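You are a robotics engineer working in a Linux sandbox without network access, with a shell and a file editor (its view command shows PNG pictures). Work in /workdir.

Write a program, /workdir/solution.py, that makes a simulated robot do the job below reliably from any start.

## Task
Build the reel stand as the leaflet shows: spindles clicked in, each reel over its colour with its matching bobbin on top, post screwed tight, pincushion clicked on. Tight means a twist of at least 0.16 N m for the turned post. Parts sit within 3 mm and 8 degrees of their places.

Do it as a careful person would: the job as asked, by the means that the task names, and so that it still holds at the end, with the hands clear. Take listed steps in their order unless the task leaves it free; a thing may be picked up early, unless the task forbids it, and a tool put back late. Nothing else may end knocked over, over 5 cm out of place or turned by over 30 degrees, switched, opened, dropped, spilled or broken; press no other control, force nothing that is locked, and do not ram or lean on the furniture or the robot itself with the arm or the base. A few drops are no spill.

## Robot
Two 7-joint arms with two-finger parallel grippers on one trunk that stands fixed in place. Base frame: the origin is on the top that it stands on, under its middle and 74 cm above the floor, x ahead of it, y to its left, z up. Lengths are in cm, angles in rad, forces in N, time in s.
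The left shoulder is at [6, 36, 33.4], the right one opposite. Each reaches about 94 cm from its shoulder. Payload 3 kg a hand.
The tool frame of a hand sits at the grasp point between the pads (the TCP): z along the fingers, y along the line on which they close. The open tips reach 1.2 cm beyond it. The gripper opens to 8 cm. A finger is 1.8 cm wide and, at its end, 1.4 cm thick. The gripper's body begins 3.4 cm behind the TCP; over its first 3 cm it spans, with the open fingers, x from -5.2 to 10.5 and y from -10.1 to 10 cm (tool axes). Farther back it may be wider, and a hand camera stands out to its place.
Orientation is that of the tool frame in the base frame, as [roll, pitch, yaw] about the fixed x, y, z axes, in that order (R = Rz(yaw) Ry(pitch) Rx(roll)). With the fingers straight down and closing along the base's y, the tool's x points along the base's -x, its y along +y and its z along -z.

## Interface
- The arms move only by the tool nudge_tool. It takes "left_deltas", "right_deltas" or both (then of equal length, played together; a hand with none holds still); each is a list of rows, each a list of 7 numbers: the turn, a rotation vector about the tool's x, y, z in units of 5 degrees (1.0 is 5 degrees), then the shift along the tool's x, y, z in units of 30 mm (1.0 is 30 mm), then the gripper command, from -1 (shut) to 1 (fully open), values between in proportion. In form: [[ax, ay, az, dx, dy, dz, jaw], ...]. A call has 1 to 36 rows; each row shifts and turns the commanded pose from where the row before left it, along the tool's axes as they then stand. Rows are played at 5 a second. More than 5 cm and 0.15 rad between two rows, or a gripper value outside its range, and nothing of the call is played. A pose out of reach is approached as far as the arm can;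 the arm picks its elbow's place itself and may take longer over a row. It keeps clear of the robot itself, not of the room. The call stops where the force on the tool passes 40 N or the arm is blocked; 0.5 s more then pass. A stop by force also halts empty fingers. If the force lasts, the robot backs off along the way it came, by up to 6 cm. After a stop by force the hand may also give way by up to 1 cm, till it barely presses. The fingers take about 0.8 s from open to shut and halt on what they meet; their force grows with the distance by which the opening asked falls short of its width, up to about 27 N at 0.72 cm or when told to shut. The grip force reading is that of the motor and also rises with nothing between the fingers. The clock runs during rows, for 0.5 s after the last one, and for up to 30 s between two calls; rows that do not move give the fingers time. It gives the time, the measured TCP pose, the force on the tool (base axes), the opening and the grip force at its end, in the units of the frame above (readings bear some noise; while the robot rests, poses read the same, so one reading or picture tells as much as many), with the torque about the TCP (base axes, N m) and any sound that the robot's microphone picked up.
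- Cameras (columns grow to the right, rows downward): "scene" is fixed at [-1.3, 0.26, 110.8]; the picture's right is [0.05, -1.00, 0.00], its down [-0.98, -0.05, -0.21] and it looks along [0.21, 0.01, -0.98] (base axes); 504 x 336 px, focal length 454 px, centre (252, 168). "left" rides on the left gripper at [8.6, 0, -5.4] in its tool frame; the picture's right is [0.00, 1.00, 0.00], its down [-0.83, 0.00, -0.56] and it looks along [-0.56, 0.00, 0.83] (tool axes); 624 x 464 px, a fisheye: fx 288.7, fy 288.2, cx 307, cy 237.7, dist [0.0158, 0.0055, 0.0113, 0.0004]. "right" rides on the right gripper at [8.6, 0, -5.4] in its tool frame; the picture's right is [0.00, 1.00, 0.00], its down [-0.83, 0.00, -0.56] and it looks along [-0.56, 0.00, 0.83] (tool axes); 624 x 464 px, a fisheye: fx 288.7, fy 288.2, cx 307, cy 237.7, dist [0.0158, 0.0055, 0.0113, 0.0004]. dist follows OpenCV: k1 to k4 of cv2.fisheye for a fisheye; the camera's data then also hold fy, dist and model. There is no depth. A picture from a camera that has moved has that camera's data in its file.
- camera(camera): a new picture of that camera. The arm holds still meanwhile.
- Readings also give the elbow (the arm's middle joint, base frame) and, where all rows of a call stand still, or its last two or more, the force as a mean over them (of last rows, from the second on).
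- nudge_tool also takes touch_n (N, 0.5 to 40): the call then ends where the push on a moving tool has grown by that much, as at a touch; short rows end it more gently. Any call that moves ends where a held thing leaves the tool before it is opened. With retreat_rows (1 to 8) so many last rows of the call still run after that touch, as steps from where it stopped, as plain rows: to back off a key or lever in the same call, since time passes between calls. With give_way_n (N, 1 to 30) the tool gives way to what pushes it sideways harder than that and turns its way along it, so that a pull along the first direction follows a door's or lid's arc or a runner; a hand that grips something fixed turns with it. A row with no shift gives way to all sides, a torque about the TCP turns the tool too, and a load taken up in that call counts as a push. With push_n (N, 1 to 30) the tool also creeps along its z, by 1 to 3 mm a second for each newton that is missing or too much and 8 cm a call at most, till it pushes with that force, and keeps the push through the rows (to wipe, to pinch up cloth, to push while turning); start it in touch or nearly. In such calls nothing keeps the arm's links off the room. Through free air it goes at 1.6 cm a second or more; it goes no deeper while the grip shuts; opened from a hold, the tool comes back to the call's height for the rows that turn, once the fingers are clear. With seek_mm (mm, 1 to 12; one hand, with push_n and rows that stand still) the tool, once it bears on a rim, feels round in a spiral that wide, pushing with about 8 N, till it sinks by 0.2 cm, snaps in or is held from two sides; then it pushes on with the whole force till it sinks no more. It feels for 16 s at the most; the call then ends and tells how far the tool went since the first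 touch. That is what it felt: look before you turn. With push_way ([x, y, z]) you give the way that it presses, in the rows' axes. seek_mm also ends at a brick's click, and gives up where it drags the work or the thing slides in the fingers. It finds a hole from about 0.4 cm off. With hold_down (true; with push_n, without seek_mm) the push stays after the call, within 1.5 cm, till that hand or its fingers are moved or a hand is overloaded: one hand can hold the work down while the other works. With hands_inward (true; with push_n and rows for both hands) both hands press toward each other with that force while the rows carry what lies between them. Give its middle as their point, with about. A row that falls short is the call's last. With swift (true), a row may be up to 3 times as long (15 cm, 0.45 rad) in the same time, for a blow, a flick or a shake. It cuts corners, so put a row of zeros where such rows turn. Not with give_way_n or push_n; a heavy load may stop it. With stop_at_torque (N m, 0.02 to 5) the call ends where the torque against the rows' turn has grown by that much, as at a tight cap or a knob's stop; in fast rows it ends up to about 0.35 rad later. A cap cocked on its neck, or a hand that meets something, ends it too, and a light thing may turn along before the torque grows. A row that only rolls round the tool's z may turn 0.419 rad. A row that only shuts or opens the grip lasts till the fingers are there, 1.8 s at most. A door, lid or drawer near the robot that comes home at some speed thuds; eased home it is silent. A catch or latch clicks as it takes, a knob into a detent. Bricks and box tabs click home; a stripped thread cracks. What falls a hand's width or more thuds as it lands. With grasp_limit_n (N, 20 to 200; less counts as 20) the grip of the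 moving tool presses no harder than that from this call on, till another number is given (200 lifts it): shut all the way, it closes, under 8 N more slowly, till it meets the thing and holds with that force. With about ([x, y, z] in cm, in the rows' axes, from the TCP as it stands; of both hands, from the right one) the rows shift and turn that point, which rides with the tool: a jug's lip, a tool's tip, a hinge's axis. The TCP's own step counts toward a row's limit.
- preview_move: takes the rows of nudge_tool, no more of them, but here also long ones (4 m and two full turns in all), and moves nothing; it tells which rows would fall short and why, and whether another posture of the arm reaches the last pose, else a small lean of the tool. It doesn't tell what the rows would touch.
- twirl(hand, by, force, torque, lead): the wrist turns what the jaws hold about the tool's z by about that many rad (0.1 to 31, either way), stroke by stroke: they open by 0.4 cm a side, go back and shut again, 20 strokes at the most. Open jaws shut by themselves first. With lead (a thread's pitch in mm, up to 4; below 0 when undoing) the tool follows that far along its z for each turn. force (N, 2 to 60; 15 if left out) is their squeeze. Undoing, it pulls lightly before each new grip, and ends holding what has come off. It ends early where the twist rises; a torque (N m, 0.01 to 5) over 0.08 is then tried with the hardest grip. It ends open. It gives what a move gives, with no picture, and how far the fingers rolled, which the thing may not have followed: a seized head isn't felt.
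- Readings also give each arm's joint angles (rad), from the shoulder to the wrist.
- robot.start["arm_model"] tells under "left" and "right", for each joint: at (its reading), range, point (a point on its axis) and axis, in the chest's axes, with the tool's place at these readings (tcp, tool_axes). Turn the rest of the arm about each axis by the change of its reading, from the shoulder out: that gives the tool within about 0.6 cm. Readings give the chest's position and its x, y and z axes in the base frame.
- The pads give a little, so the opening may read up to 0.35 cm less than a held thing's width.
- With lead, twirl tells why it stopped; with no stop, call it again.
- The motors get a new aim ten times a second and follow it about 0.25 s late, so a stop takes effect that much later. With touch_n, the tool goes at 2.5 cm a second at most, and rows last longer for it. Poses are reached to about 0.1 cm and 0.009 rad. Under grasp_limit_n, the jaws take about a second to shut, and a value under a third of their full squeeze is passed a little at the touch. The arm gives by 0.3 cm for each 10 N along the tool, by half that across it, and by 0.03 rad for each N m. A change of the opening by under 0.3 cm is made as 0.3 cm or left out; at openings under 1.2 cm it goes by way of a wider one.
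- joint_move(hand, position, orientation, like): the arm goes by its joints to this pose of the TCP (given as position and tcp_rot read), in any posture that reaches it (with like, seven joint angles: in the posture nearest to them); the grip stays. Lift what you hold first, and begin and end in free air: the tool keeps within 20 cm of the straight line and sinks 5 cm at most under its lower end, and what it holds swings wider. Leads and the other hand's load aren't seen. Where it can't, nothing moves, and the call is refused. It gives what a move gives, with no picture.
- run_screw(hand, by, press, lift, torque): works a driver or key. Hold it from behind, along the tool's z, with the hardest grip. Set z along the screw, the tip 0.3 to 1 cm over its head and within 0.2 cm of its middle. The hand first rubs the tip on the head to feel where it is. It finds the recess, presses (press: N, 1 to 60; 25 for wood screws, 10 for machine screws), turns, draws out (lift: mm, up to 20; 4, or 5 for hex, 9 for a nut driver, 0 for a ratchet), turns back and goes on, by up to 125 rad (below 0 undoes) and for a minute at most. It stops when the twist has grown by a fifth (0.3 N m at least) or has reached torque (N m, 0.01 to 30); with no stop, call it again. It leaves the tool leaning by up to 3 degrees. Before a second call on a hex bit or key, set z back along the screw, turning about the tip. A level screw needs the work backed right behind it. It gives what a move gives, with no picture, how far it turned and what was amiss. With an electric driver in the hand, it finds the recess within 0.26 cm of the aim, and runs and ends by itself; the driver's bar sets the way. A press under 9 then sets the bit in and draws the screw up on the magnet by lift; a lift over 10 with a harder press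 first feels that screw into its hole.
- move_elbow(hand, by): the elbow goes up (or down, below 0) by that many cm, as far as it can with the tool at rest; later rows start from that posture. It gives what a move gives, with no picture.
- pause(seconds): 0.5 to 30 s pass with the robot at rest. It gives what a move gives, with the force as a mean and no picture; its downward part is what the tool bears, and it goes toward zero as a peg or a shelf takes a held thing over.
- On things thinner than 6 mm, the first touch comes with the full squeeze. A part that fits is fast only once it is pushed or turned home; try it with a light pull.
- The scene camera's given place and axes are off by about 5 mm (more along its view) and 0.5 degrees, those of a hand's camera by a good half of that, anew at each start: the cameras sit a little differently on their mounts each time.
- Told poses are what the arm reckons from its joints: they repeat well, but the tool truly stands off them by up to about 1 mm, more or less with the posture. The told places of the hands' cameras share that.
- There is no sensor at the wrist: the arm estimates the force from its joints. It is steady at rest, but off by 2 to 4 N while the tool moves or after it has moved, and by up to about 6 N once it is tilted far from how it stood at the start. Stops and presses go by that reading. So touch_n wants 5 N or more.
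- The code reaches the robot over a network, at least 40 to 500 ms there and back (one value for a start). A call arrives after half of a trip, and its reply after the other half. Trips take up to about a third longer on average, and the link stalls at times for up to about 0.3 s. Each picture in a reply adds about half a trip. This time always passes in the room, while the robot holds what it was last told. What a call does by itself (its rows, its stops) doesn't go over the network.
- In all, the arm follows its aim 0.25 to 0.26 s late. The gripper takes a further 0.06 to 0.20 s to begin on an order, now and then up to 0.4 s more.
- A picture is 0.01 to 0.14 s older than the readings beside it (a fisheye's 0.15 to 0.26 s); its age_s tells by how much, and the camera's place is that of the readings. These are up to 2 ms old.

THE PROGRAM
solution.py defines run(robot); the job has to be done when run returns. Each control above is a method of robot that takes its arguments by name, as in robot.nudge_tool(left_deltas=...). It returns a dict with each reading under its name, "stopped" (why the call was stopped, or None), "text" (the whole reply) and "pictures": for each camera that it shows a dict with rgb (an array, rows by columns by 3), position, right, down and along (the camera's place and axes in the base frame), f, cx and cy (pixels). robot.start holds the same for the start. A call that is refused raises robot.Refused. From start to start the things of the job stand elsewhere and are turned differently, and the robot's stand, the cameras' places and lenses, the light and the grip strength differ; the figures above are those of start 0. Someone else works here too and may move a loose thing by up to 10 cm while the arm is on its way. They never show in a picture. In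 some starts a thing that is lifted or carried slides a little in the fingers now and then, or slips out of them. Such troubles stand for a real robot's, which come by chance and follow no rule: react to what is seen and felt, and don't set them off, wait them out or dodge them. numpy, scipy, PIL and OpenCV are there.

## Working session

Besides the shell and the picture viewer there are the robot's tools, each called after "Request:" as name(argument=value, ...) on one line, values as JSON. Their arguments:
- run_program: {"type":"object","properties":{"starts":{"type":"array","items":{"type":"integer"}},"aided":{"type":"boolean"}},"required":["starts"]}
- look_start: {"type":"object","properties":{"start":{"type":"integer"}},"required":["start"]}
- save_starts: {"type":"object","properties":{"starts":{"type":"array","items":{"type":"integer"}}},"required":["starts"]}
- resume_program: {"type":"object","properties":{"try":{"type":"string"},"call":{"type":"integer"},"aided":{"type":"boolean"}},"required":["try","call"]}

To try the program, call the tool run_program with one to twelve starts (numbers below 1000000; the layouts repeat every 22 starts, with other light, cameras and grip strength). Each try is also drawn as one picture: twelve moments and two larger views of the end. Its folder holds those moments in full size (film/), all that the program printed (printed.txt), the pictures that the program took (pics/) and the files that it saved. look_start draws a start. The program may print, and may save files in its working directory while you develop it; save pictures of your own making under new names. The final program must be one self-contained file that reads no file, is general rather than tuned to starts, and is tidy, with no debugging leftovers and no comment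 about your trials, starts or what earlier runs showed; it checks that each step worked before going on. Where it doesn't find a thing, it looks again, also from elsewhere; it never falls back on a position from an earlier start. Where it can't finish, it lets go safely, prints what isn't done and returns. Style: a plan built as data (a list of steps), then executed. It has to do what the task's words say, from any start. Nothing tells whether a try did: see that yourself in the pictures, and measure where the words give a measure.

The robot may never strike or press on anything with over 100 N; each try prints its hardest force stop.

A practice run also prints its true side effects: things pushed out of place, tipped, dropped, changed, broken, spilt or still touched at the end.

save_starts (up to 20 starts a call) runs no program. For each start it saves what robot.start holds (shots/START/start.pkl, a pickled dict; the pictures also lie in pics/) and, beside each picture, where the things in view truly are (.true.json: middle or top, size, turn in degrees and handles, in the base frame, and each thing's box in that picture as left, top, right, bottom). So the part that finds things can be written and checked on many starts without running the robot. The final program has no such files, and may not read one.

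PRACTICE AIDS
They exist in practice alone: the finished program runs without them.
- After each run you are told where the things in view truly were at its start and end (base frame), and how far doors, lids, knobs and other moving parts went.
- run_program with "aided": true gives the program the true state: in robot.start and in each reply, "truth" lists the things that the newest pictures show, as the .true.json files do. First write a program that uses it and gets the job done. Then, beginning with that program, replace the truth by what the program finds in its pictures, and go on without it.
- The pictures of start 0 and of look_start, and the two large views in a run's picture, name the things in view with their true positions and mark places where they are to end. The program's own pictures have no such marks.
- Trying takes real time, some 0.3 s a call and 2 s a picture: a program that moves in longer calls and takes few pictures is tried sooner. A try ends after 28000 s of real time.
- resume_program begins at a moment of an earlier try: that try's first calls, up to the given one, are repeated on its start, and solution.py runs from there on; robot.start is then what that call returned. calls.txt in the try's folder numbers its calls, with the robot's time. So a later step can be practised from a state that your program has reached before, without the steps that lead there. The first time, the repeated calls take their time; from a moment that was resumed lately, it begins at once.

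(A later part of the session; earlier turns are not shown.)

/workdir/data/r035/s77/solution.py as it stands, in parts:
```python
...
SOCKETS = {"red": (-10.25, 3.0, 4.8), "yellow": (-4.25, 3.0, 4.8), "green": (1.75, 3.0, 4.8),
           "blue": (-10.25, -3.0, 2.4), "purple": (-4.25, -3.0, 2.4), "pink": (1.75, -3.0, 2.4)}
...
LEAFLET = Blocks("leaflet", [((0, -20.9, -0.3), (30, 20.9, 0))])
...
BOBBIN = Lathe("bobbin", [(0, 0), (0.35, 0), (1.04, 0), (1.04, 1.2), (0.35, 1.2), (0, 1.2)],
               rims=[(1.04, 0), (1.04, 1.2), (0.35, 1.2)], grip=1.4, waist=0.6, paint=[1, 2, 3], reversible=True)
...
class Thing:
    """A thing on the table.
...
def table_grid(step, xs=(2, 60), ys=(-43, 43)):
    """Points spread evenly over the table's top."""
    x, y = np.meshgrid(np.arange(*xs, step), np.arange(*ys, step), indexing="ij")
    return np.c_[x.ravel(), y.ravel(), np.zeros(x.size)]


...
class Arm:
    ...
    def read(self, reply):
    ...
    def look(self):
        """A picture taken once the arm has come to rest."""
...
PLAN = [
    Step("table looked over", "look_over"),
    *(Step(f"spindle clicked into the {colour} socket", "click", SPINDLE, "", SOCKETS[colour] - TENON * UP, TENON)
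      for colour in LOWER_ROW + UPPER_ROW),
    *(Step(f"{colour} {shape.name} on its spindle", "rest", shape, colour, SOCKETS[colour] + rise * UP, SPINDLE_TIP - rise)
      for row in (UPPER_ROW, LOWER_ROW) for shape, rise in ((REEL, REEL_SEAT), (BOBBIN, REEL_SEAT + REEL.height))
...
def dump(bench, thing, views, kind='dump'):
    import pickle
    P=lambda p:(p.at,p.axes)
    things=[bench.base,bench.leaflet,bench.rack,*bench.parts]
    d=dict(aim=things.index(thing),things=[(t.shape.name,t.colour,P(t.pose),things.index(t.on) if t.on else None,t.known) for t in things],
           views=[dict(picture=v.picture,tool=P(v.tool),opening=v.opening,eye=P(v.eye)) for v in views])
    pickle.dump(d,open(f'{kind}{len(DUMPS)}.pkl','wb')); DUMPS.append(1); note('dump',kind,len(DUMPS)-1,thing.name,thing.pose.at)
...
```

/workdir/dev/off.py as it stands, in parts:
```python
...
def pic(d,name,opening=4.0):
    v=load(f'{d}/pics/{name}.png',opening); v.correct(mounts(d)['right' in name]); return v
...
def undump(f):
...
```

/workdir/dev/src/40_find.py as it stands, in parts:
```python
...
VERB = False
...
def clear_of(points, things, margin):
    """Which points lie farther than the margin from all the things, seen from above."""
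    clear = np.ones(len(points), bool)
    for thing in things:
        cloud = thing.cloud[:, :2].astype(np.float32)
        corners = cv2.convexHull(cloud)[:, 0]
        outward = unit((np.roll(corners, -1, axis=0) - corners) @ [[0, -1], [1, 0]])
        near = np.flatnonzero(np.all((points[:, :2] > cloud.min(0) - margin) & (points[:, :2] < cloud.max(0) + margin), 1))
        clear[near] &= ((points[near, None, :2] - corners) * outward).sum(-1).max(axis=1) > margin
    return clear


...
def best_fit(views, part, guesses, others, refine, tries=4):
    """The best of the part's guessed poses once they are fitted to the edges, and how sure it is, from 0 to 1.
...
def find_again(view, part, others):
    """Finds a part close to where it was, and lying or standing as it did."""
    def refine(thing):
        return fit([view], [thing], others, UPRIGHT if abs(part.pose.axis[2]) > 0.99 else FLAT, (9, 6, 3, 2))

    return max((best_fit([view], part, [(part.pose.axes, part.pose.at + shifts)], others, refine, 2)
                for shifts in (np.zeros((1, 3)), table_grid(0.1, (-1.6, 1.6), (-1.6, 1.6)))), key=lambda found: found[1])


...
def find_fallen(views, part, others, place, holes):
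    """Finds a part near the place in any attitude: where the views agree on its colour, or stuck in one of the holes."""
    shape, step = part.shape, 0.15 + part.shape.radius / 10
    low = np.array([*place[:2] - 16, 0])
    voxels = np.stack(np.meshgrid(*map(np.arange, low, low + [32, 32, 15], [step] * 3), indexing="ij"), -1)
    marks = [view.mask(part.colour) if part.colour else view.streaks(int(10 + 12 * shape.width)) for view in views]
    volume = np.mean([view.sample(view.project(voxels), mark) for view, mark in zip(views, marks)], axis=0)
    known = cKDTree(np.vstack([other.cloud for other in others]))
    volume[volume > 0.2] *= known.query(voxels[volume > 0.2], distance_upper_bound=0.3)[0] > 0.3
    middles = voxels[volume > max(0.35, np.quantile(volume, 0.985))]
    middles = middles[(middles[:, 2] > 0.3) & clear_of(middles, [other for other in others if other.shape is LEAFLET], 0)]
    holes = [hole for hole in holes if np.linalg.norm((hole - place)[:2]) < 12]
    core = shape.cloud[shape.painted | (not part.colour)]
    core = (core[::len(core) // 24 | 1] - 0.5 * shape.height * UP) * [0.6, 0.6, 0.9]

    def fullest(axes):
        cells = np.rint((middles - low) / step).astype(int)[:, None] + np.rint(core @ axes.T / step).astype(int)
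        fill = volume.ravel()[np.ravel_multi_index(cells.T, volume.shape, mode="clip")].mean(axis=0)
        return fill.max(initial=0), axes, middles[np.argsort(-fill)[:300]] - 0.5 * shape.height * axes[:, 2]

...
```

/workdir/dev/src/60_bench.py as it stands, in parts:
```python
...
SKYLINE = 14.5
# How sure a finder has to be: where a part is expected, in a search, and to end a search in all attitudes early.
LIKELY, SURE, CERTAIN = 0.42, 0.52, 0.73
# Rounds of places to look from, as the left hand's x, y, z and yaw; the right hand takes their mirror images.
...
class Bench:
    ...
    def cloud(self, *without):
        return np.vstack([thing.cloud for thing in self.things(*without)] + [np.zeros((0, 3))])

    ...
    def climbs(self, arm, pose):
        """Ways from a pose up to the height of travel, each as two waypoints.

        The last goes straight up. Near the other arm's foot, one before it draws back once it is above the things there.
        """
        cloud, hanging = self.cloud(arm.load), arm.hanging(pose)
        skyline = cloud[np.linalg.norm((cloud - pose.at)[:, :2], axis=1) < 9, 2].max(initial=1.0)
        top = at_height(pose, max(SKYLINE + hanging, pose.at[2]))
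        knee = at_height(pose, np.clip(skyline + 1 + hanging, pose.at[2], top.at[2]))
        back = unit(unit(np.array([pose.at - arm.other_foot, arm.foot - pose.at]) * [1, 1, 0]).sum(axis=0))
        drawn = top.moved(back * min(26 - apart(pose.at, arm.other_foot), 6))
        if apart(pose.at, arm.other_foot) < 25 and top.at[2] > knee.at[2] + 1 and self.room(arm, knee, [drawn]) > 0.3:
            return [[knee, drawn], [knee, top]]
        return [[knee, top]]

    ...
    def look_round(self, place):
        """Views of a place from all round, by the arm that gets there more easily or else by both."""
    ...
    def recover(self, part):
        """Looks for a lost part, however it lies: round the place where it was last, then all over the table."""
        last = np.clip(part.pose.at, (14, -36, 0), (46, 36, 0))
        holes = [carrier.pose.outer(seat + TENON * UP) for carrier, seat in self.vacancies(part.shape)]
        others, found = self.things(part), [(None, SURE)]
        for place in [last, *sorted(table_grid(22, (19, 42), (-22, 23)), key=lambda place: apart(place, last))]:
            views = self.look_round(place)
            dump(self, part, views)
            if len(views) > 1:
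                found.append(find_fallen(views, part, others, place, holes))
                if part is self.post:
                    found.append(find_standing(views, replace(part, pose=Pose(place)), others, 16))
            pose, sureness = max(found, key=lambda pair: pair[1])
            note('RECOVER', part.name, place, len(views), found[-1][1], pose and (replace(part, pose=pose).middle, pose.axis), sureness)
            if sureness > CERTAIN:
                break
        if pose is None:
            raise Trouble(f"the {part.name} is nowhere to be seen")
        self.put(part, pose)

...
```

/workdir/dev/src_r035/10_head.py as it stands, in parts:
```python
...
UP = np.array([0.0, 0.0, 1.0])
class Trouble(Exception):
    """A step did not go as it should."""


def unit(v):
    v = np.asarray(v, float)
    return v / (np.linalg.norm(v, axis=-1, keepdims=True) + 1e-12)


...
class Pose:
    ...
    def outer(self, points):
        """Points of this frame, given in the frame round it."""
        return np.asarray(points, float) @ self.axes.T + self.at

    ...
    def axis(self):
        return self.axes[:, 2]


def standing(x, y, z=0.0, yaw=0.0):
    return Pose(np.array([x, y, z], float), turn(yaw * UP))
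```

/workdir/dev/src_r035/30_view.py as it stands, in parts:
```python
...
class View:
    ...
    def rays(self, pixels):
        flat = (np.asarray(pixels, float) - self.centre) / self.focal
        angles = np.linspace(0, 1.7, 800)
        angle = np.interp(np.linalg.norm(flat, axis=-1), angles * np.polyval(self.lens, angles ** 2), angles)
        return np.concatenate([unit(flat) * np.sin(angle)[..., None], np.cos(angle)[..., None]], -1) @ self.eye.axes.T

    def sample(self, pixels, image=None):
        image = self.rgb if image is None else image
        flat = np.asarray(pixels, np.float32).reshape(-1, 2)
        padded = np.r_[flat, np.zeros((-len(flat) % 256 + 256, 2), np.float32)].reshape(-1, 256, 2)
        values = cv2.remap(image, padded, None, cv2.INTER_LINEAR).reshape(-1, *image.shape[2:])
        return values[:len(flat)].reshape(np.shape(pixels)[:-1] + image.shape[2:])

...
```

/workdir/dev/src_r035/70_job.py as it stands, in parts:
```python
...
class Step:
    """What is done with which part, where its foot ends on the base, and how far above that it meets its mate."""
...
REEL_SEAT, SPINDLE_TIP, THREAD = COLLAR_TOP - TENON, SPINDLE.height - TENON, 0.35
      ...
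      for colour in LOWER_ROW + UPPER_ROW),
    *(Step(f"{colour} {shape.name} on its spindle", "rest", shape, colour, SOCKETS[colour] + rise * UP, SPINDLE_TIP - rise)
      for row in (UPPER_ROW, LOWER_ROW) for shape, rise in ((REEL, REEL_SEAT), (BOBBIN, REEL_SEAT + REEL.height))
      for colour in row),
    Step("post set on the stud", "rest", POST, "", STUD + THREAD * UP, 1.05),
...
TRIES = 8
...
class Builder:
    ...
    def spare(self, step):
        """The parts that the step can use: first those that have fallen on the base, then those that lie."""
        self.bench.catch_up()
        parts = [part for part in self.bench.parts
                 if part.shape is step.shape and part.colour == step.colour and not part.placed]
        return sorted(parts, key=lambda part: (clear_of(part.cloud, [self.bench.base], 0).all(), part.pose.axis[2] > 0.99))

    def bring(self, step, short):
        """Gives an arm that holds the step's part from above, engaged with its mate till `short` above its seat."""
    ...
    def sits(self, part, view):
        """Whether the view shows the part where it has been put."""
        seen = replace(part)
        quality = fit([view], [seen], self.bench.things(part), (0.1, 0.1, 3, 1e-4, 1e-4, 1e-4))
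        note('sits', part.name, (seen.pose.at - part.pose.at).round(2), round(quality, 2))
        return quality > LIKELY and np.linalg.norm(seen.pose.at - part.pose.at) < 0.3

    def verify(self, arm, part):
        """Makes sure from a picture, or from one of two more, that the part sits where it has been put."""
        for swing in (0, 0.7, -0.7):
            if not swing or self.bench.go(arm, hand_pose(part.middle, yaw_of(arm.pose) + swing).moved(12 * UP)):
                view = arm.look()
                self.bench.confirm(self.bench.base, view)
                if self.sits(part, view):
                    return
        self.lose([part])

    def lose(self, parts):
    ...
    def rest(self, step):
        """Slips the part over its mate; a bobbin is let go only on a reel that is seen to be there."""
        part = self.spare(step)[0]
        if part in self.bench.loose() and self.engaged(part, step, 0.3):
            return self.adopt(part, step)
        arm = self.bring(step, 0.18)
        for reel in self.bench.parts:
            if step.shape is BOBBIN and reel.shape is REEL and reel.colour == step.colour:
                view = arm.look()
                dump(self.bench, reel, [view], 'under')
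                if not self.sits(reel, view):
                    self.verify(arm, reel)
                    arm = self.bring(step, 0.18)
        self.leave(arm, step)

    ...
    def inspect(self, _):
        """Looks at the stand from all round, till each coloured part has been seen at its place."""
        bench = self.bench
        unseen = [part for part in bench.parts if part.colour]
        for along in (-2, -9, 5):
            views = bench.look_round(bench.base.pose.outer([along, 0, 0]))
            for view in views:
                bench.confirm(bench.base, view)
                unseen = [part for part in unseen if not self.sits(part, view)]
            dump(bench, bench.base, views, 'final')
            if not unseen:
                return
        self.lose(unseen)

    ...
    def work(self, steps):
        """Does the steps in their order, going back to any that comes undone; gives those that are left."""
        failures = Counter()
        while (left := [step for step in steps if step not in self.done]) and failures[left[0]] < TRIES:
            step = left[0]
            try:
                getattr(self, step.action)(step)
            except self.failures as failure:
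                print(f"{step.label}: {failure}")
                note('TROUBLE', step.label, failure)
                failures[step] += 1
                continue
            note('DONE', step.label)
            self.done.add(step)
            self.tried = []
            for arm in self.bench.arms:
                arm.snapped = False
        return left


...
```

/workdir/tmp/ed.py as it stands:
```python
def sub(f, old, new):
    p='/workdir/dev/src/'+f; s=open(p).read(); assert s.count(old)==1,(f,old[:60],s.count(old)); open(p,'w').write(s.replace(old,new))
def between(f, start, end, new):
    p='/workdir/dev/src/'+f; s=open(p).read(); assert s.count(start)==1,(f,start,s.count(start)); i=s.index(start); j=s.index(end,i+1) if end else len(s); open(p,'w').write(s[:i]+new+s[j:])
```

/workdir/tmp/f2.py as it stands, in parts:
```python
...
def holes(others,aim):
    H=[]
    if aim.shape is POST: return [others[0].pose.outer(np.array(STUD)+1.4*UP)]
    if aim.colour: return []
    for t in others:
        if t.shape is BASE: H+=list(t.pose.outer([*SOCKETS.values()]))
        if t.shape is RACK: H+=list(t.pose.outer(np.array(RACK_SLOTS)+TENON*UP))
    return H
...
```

View /workdir/tmp/q.png

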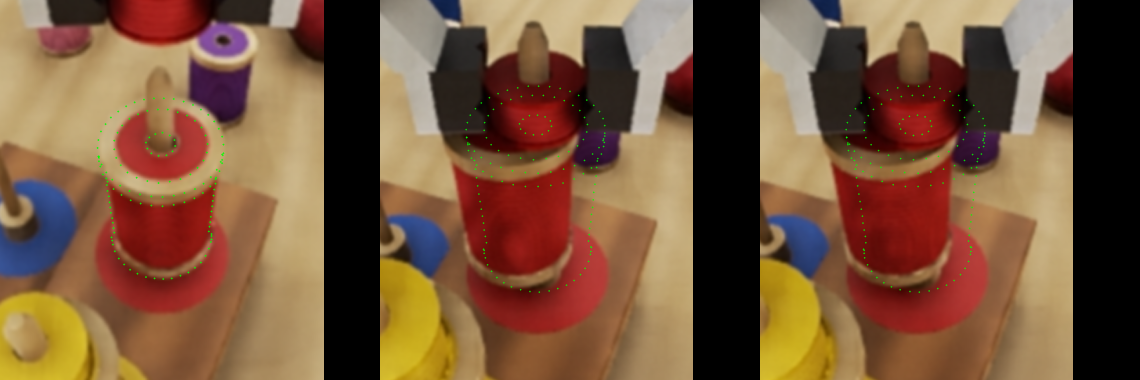

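```bash
cd /workdir; python3 - <<'EOF'
exec(open('tmp/ed.py').read())
sub('10_head.py','''    """A step did not go as it should."""
''','''    """A step did not go as it should."""


class Lost(Trouble):
    """A part has been looked for all over the table in vain."""
''')
sub('60_bench.py','''# How sure a finder has to be: where a part is expected, in a search, and to end a search in all attitudes early.
LIKELY, SURE, CERTAIN = 0.42, 0.52, 0.73''','''# How sure a finder has to be: where a part is expected, in a search, in a search in all attitudes, and to end it early.
LIKELY, SURE, VERY_SURE, CERTAIN = 0.42, 0.52, 0.65, 0.73''')
sub('60_bench.py','[(None, SURE)]','[(None, VERY_SURE)]')
sub('60_bench.py','''            raise Trouble(f"the {part.name} is nowhere to be seen")''','''            raise Lost(f"the {part.name} is nowhere to be seen")''')
sub('60_bench.py','''        The last goes straight up. Near the other arm's foot, one before it draws back once it is above the things there.''','''        The last goes straight up. Near the other arm's foot, one before it draws back from above the things there.''')
sub('70_job.py','failures[step] += 1','failures[step] += TRIES if isinstance(failure, Lost) else 1')
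sub('70_job.py','''        arm = self.bring(step, 0.18)
        for reel''','''        short = 0.45 if step.shape is BOBBIN else 0.18
        arm = self.bring(step, short)
        for reel''')
sub('70_job.py','''                view = arm.look()
                dump(self.bench, reel, [view], 'under')
                if not self.sits(reel, view):
                    self.verify(arm, reel)
                    arm = self.bring(step, 0.18)
''','''                if not self.sits(reel, arm.look()):
                    self.verify(arm, reel)
                    arm = self.bring(step, short)
''')
sub('70_job.py','''            views = bench.look_round(bench.base.pose.outer([along, 0, 0]))
            for view in views:
''','''            for view in bench.look_round(bench.base.pose.outer([along, 0, 0])):
''')
sub('70_job.py','''            dump(bench, bench.base, views, 'final')
''','')
sub('70_job.py','''    *(Step(f"{colour} {shape.name} on its spindle", "rest", shape, colour, SOCKETS[colour] + rise * UP, SPINDLE_TIP - rise)
''','''    *(Step(f"{colour} {shape.name} on its spindle", "rest", shape, colour,
           SOCKETS[colour] + rise * UP, SPINDLE_TIP - rise)
''')
sub('70_job.py','''        return sorted(parts, key=lambda part: (clear_of(part.cloud, [self.bench.base], 0).all(), part.pose.axis[2] > 0.99))
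''','''        base = [self.bench.base]
        return sorted(parts, key=lambda part: (clear_of(part.cloud, base, 0).all(), part.pose.axis[2] > 0.99))
''')
sub('40_find.py','''        corners = cv2.convexHull(cloud)[:, 0]
        outward = unit((np.roll(corners, -1, axis=0) - corners) @ [[0, -1], [1, 0]])
        near = np.flatnonzero(np.all((points[:, :2] > cloud.min(0) - margin) & (points[:, :2] < cloud.max(0) + margin), 1))
        clear[near] &= ((points[near, None, :2] - corners) * outward).sum(-1).max(axis=1) > margin
''','''        hull = cv2.convexHull(cloud)[:, 0]
        outward = unit((np.roll(hull, -1, axis=0) - hull) @ [[0, -1], [1, 0]])
        within = (points[:, :2] > cloud.min(0) - margin) & (points[:, :2] < cloud.max(0) + margin)
        near = np.flatnonzero(within.all(axis=1))
        clear[near] &= ((points[near, None, :2] - hull) * outward).sum(-1).max(axis=1) > margin
''')
sub('40_find.py','''    return max((best_fit([view], part, [(part.pose.axes, part.pose.at + shifts)], others, refine, 2)
                for shifts in (np.zeros((1, 3)), table_grid(0.1, (-1.6, 1.6), (-1.6, 1.6)))), key=lambda found: found[1])
''','''    found = [best_fit([view], part, [(part.pose.axes, part.pose.at + shifts)], others, refine, 2)
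             for shifts in (np.zeros((1, 3)), table_grid(0.1, (-1.6, 1.6), (-1.6, 1.6)))]
    return max(found, key=lambda pair: pair[1])
''')
sub('40_find.py','''    middles = middles[(middles[:, 2] > 0.3) & clear_of(middles, [other for other in others if other.shape is LEAFLET], 0)]
''','''    leaflets = [other for other in others if other.shape is LEAFLET]
    middles = middles[(middles[:, 2] > 0.3) & clear_of(middles, leaflets, 0)]
''')
sub('40_find.py','''    """Finds a part near the place in any attitude: where the views agree on its colour, or stuck in one of the holes."""''','''    """Finds a part near the place in any attitude: where the views agree on its colour, or stuck in a hole."""''')
EOF
cat > dev/final.py <<'EOF'
import glob,re,ast,builtins
src=''.join(open(f).read() for f in sorted(glob.glob('/workdir/dev/src/[1-9]*.py')))
out=[l for l in src.split('\n') if not re.match(r'\s*(note\(|trace\(|dump\(|if VERB|VERB =)',l)]
s='\n'.join(out).rstrip()+'\n'
open('/workdir/solution.py','w').write(s)
t=ast.parse(s)
for i,l in enumerate(s.split('\n'),1):
    if len(l)>120: print('LONG',i,len(l),l.strip()[:70])
loads={n.id for n in ast.walk(t) if isinstance(n,ast.Name) and isinstance(n.ctx,ast.Load)}|{n.attr for n in ast.walk(t) if isinstance(n,ast.Attribute)}
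defs={n.id for n in ast.walk(t) if isinstance(n,ast.Name) and isinstance(n.ctx,ast.Store)}|{n.name for n in ast.walk(t) if isinstance(n,(ast.FunctionDef,ast.ClassDef))}|{(a.asname or a.name) for n in ast.walk(t) if isinstance(n,(ast.Import,ast.ImportFrom)) for a in n.names}
args={n.arg for n in ast.walk(t) if isinstance(n,ast.arg)}|{n.name for n in ast.walk(t) if isinstance(n,ast.ExceptHandler)}
print('unused',sorted(defs-loads))
print('undefined',sorted({n.id for n in ast.walk(t) if isinstance(n,ast.Name)}-defs-args-set(dir(builtins))))
EOF
python3 dev/final.py; grep -n 'open(\|note(\|dump(\|trace(\|VERB\|truth' solution.py
cat > tmp/q.py <<'EOF'
exec(open('/workdir/dev/off.py').read())
exec(open('/workdir/solution.py').read())
d='data/r035/s79'
for f in sorted(glob.glob(d+'/pics/*left.png'))[-8:-4]:
    v=pic(d,os.path.basename(f)[:-4],3.78); t=Thing(BOBBIN,'yellow',standing(25.93,-34.87))
    p,s=find_again(v,t,[]); print(p.at.round(2),round(np.arctan2(p.axes[1,0],p.axes[0,0]),2),round(s,2))
vs,aim,o=undump('data/r033/s59/dump0.pkl'); p,s=find_fallen(vs,aim,o,aim.pose.at*[1,1,0],[]); print(p.at,s)
EOF
time python3 tmp/q.py; ls -l --time-style=full-iso runs/03[23]_start*/log.txt runs/03[23]_start*/solution.py | awk '{print $7,$9}' | cut -c1-8,19- | tr '\n' ';'; ls -ld --time-style=full-iso dev/src_r033 data/r031 | awk '{print $7,$9}'
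```

```text
unused ['_', '__call__', '__init__', '__mul__', 'click', 'inspect', 'look_over', 'rays', 'screw', 'withdraw']
undefined []
[ 25.92 -34.9    0.  ] -0.0 0.88
[ 25.94 -34.84   0.  ] 0.0 0.84
[ 25.95 -34.84  -0.  ] 0.0 0.86
[ 25.91 -34.89   0.  ] -0.0 0.86
[18.467 16.042  1.305] 0.8385647177696228
00:19:49 runs/032_start44/log.txt;23:48:23 runs/032_start44/solution.py;00:47:20 runs/033_start28/log.txt;00:21:15 runs/033_start28/solution.py;00:55:25 runs/033_start45/log.txt;00:21:28 runs/033_start45/solution.py;01:01:27 runs/033_start47/log.txt;00:21:27 runs/033_start47/solution.py;00:56:33 runs/033_start49/log.txt;00:21:15 runs/033_start49/solution.py;00:36:46 runs/033_start50/log.txt;00:21:43 runs/033_start50/solution.py;01:33:54 runs/033_start51/log.txt;00:21:43 runs/033_start51/solution.py;00:57:01 runs/033_start56/log.txt;00:21:42 runs/033_start56/solution.py;00:31:58 runs/033_start57/log.txt;00:21:27 runs/033_start57/solution.py;00:55:24 runs/033_start58/log.txt;00:21:14 runs/033_start58/solution.py;01:23:43 runs/033_start59/log.txt;00:21:14 runs/033_start59/solution.py;01:02:40 runs/033_start60/log.txt;00:21:28 runs/033_start60/solution.py;00:57:54 runs/033_start61/log.txt;00:21:42 runs/033_start61/solution.py;02:06:07.939842636 data/r031
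02:18:00.713194061 dev/src_r033
real	0m6.216s
user	0m6.058s
sys	0m0.141s
```

```bash
cd /workdir; python3 - <<'EOF'
exec(open('tmp/ed.py').read())
between('30_view.py','    def rays(self, pixels):','    def sample(','')
EOF
python3 dev/final.py; for s in 62 70 65; do ls -l --time-style=full-iso runs/035_start$s/*.pkl runs/035_start$s/log.txt runs/035_start$s/solution.py| awk '{print substr($7,1,8),$9}' | sed 's/runs.035_start..\///' | sort | tr '\n' ' '; echo; grep -B1 'DONE' runs/035_start$s/log.txt >/dev/null; awk '/^   \[/{t=$1} /^DONE (blue bobbin|post|pincush|all parts|hands|red bobbin)/{print t,$2,$3}' runs/035_start$s/log.txt | tr '\n' ';'; echo; done
```

```text
unused ['_', '__call__', '__init__', '__mul__', 'click', 'inspect', 'look_over', 'screw', 'withdraw']
undefined []
02:30:05 solution.py 02:43:58 under0.pkl 02:44:52 under1.pkl 02:45:53 under2.pkl 02:50:07 under3.pkl 02:51:48 under4.pkl 02:52:54 under5.pkl 03:19:47 final6.pkl 03:19:53 log.txt 
[707.6] red bobbin;[974.0] blue bobbin;[1022.1] post set;[1259.2] post screwed;[1306.8] pincushion clicked;[1330.2] all parts;[1340.8] hands clear;
02:29:48 solution.py 02:41:41 under0.pkl 02:42:31 under1.pkl 02:43:14 held2.pkl 02:44:38 under3.pkl 02:48:39 under4.pkl 02:50:34 under5.pkl 02:51:51 under6.pkl 03:17:37 final7.pkl 03:17:42 log.txt 
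[625.6] red bobbin;[905.7] blue bobbin;[948.0] post set;[1177.6] post screwed;[1221.1] pincushion clicked;[1240.4] all parts;[1249.4] hands clear;
02:30:06 solution.py 02:44:22 under0.pkl 02:45:54 under1.pkl 02:47:24 under2.pkl 02:51:48 under3.pkl 02:52:50 under4.pkl 02:55:01 under5.pkl 03:24:30 final6.pkl 03:24:35 log.txt 
[800.1] red bobbin;[1105.5] blue bobbin;[1157.0] post set;[1397.3] post screwed;[1464.3] pincushion clicked;[1486.2] all parts;[1497.2] hands clear;
```

```bash
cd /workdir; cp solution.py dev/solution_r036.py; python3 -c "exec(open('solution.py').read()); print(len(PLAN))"
```

```text
24
```

Request:
run_program(starts=[94,101,99])

```text
start 94: the program ran to its end; ended at 939 s after 1841 calls; force stops 0; side effects: none; picture: runs/036_start94/film.png
truly, at the start (base frame, cm): stepped base middle [22.2, -0.6, 2.4], turned -64.0 degrees; red reel middle [32.6, 25.8, 2.3], turned 173.0 degrees; yellow reel middle [12.3, 18.9, 2.3], turned 154.0 degrees; yellow bobbin middle [26.7, -34.7, 0.6], turned 165.0 degrees; green reel middle [21.9, 35.4, 2.3], turned 157.0 degrees; blue reel middle [32.2, 35.5, 2.3], turned 149.0 degrees; blue bobbin middle [25.4, -27.5, 0.6], turned 147.0 degrees; purple reel middle [22.0, 20.0, 2.3], turned 157.0 degrees; pink reel middle [24.1, 29.0, 2.3], turned 163.0 degrees; spindle middle [31.8, -19.9, 5.4], turned -175.0 degrees; spindle middle [32.2, -24.1, 5.4], turned -175.0 degrees; spindle middle [32.5, -28.3, 5.4], turned -175.0 degrees; spindle middle [36.0, -19.6, 5.4], turned -175.0 degrees; spindle middle [36.4, -23.8, 5.4], turned -175.0 degrees; spindle middle [36.7, -28.0, 5.4], turned -175.0 degrees; turned post middle [33.7, 17.6, 3.5], turned -175.0 degrees
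truly, at the end (base frame, cm): stepped base middle [22.2, -0.6, 2.4], turned -64.0 degrees; red reel middle [20.4, 10.0, 8.3], turned -176.0 degrees; red bobbin middle [14.2, -28.1, 0.6], turned -157.0 degrees; yellow reel middle [23.1, 4.6, 8.3], turned 152.0 degrees; green reel middle [25.7, -0.9, 8.3], turned 139.0 degrees; green bobbin middle [25.7, -0.8, 11.1], turned 168.0 degrees; blue reel middle [32.2, 35.5, 2.3], turned 149.0 degrees; blue bobbin middle [25.4, -27.5, 0.6], turned 147.0 degrees; purple reel middle [22.0, 20.0, 2.3], turned 157.0 degrees; purple bobbin middle [14.0, -14.0, 0.6], turned -115.0 degrees; pink reel middle [24.1, 29.0, 2.3], turned 163.0 degrees; pink bobbin middle [44.1, -33.9, 0.6], turned -153.0 degrees; spindle middle [20.3, -3.5, 5.8], turned -159.0 degrees; spindle middle [17.6, 1.9, 5.8], turned -159.0 degrees; spindle middle [15.0, 7.3, 5.8], turned -166.0 degrees; spindle middle [25.7, -0.8, 8.2], turned 178.0 degrees
red bobbin on its spindle: no hand can get at the red bobbin
red bobbin on its spindle: no hand can get at the red bobbin
red bobbin on its spindle: no hand can get at the red bobbin
red bobbin on its spindle: no hand can get at the red bobbin
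red bobbin on its spindle: no hand can get at the red bobbin
red bobbin on its spindle: no hand can get at the red bobbin
red bobbin on its spindle: no hand can get at the red bobbin
red bobbin on its spindle: no hand can get at the red bobbin
Not done: red bobbin on its spindle; pink reel on its spindle; purple reel on its spindle; blue reel on its spindle; pink bobbin on its spindle; purple bobbin on its spindle; blue bobbin on its spindle; post set on the stud; post screwed tight; pincushion clicked onto the post; all parts seen at their places

start 101: the program ran to its end; ended at 1241 s after 908 calls; force stops 0; side effects: none; picture: runs/036_start101/film.png
truly, at the start (base frame, cm): stepped base middle [26.8, 0.2, 2.4], turned -90.0 degrees; red reel middle [32.3, 26.2, 2.3], turned -174.0 degrees; red bobbin middle [13.8, -18.4, 0.6], turned -156.0 degrees; yellow reel middle [14.3, 19.7, 2.3], turned 160.0 degrees; yellow bobbin middle [25.9, -34.9, 0.6], turned 150.0 degrees; green reel middle [28.0, 37.8, 2.3], turned -170.0 degrees; green bobbin middle [9.4, -13.1, 0.6], turned 160.0 degrees; blue reel middle [22.7, 31.4, 2.3], turned -173.0 degrees; blue bobbin middle [26.9, -25.8, 0.6], turned 168.0 degrees; purple reel middle [29.9, 17.8, 2.3], turned -179.0 degrees; purple bobbin middle [15.4, -27.6, 0.6], turned 141.0 degrees; pink reel middle [23.9, 21.0, 2.3], turned -160.0 degrees; pink bobbin middle [16.0, -11.9, 0.6], turned -159.0 degrees; spindle middle [31.8, -18.5, 5.4], turned -176.0 degrees; spindle middle [32.0, -22.7, 5.4], turned -176.0 degrees; spindle middle [32.3, -26.9, 5.4], turned -176.0 degrees
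truly, at the end (base frame, cm): stepped base middle [26.8, 0.2, 2.4], turned -89.0 degrees; red reel middle [29.7, 10.4, 8.3], turned 157.0 degrees; red bobbin middle [29.7, 10.4, 11.1], turned -126.0 degrees; yellow reel middle [29.8, 4.5, 8.3], turned 150.0 degrees; yellow bobbin middle [29.8, 4.4, 11.1], turned -179.0 degrees; green reel middle [29.9, -1.5, 8.3], turned 168.0 degrees; green bobbin middle [29.8, -1.5, 11.1], turned -178.0 degrees; blue reel middle [23.7, 10.4, 5.9], turned -165.0 degrees; blue bobbin middle [23.7, 10.4, 8.7], turned -87.0 degrees; purple reel middle [23.7, 4.4, 5.9], turned 129.0 degrees; purple bobbin middle [23.8, 4.4, 8.7], turned 149.0 degrees; pink reel middle [23.9, -1.5, 5.9], turned 95.0 degrees; pink bobbin middle [23.9, -1.6, 8.7], turned -134.0 degrees; spindle middle [23.9, -1.6, 5.8], turned -153.0 degrees; spindle middle [23.8, 4.4, 5.8], turned -152.0 degrees; spindle middle [23.7, 10.4, 5.8], turned -146.0 degrees
The reel stand is built.

start 99: the program ran to its end; ended at 1829 s after 1000 calls; force stops 0; side effects: none; picture: runs/036_start99/film.png
truly, at the start (base frame, cm): stepped base middle [27.9, -0.2, 2.4], turned -97.0 degrees; red reel middle [29.9, 26.3, 2.3], turned 157.0 degrees; red bobbin middle [19.7, -30.0, 0.6], turned -165.0 degrees; yellow reel middle [11.2, 9.9, 2.3], turned -177.0 degrees; yellow bobbin middle [24.6, -32.7, 0.6], turned 166.0 degrees; green reel middle [13.2, 20.1, 2.3], turned 153.0 degrees; green bobbin middle [9.6, -18.3, 0.6], turned 180.0 degrees; blue reel middle [18.6, 32.1, 2.3], turned -174.0 degrees; blue bobbin middle [16.5, -18.2, 0.6], turned 155.0 degrees; purple reel middle [31.8, 20.5, 2.3], turned -153.0 degrees; purple bobbin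 middle [14.7, -23.3, 0.6], turned -170.0 degrees; pink reel middle [22.5, 23.3, 2.3], turned -147.0 degrees; pink bobbin middle [24.4, -20.9, 0.6], turned 169.0 degrees; spindle middle [30.9, -21.0, 5.4], turned -180.0 degrees; spindle middle [30.9, -25.2, 5.4], turned -180.0 degrees; spindle middle [31.0, -29.4, 5.4], turned -180.0 degrees
truly, at the end (base frame, cm): stepped base middle [28.0, -0.4, 2.4], turned -97.0 degrees; red reel middle [32.2, 9.4, 8.3], turned 127.0 degrees; red bobbin middle [32.2, 9.4, 11.1], turned -14.0 degrees; yellow reel middle [31.4, 3.4, 8.3], turned -142.0 degrees; yellow bobbin middle [31.5, 3.5, 11.1], turned -142.0 degrees; green reel middle [30.7, -2.5, 8.3], turned 131.0 degrees; green bobbin middle [30.7, -2.5, 11.1], turned 75.0 degrees; blue reel middle [26.2, 10.1, 5.9], turned 167.0 degrees; blue bobbin middle [26.2, 10.1, 8.7], turned -136.0 degrees; purple reel middle [25.5, 4.2, 5.9], turned -100.0 degrees; purple bobbin middle [25.5, 4.2, 8.7], turned 140.0 degrees; pink reel middle [24.8, -1.8, 5.9], turned 131.0 degrees; pink bobbin middle [24.8, -1.8, 8.7], turned 178.0 degrees; spindle middle [32.2, 9.4, 8.2], turned -159.0 degrees; spindle middle [31.5, 3.5, 8.2], turned -167.0 degrees; spindle middle [30.8, -2.5, 8.2], turned -180.0 degrees
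The reel stand is built.
```

```bash
cd /workdir; cmp solution.py dev/solution_r036.py && echo same; ls -l --time-style=full-iso runs/036_start*/printed.txt | awk '{print $7,$9}'; python3 - <<'EOF'
import cv2,numpy as np,glob
ok=['035_start%d'%s for s in (73,81,83,62,63,64,65,70,76)]+['036_start101','036_start99','036_start94']
ims=[]
for d in ok:
    im=cv2.imread(f'/workdir/runs/{d}/film.png'); c=im[600:1000,20:620].copy(); c=cv2.resize(c,(480,320),interpolation=cv2.INTER_AREA)
    e=im[400:600,970:1270]; e=cv2.resize(e[20:150,50:250],(480,312),interpolation=cv2.INTER_CUBIC); cv2.putText(e,d,(5,20),0,0.7,(255,0,0),2); ims.append(e)
cv2.imwrite('/workdir/tmp/ends.png',np.vstack([np.hstack(ims[i:i+4]) for i in range(0,12,4)]))
EOF
tail -45 runs/036_start94/calls.txt | head -5; grep -c preview runs/036_start94/calls.txt; ls runs/036_start94/pics | tail -12 | tr '\n' ' '
```

```text
same
05:19:49.728830581 runs/036_start101/printed.txt
05:06:53.868300100 runs/036_start94/printed.txt
05:36:31.892587684 runs/036_start99/printed.txt
1797 931.6 s preview_move
1798 931.8 s preview_move
1799 932.0 s preview_move
1800 932.3 s preview_move
1801 932.6 s preview_move
1392
758_left.json 758_left.png 861_left.json 861_left.png 864_left.json 864_left.png 873_left.json 873_left.png 876_left.json 876_left.png 889_left.json 889_left.png 
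```

View /workdir/tmp/ends.png

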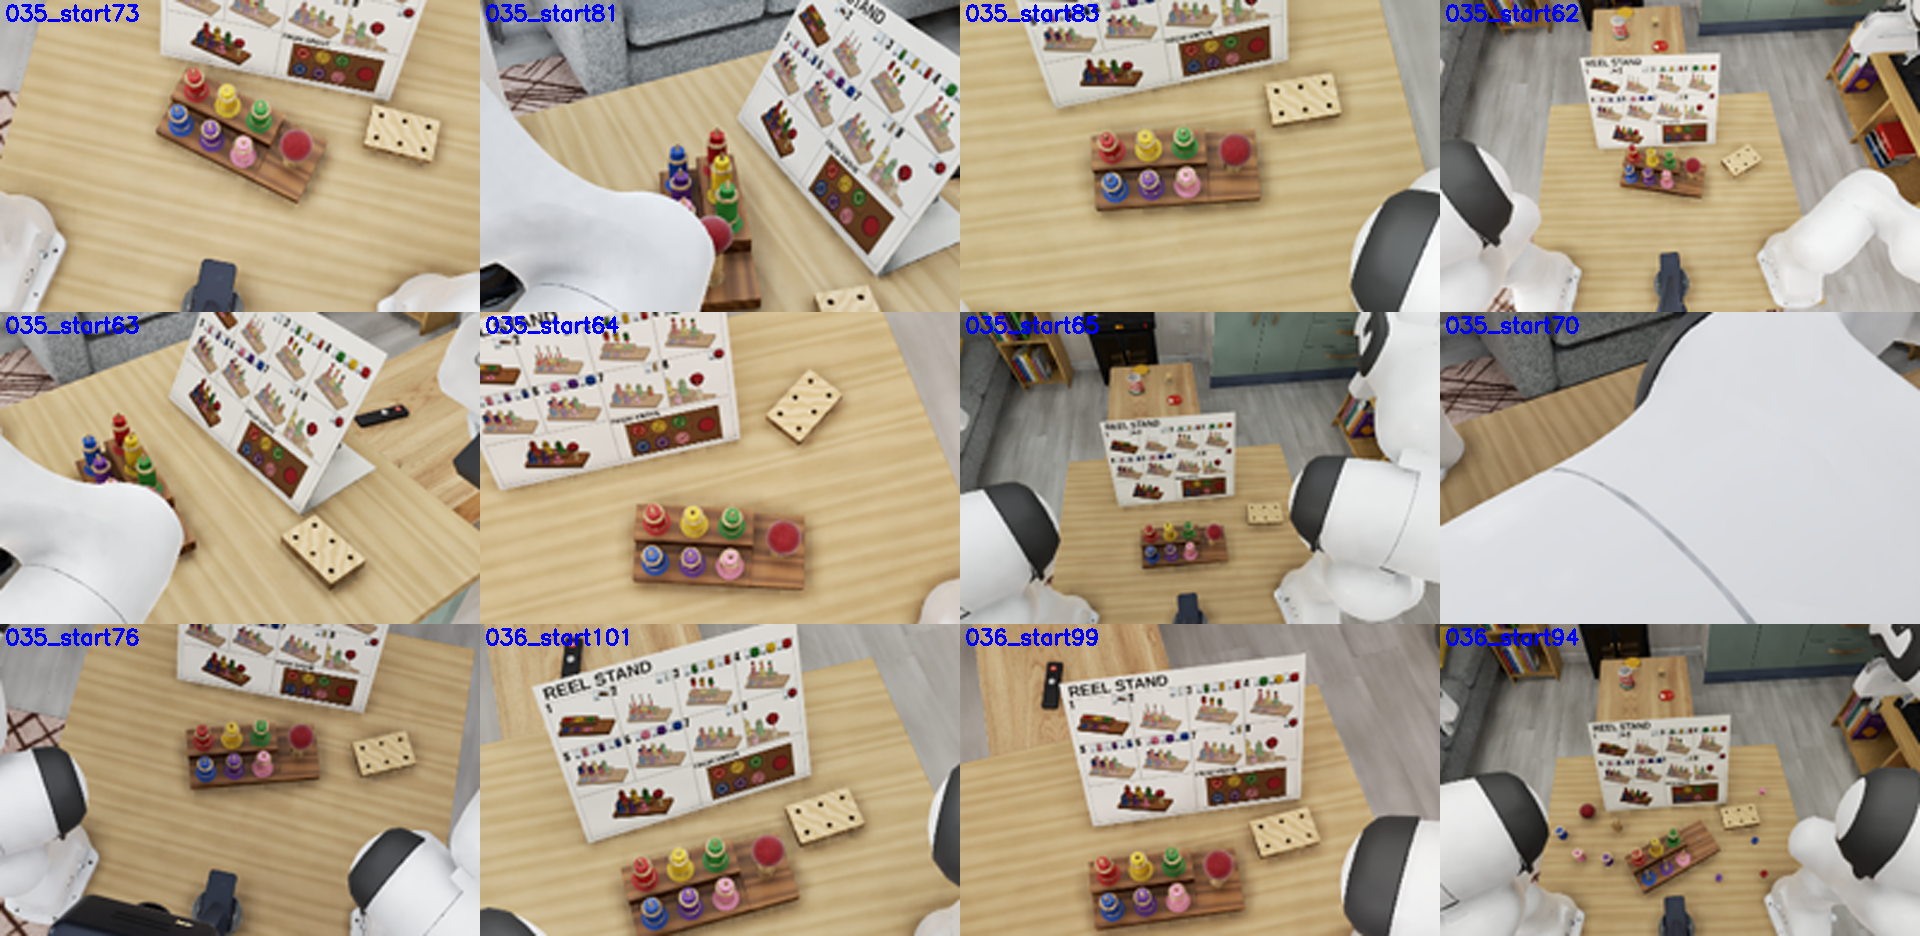

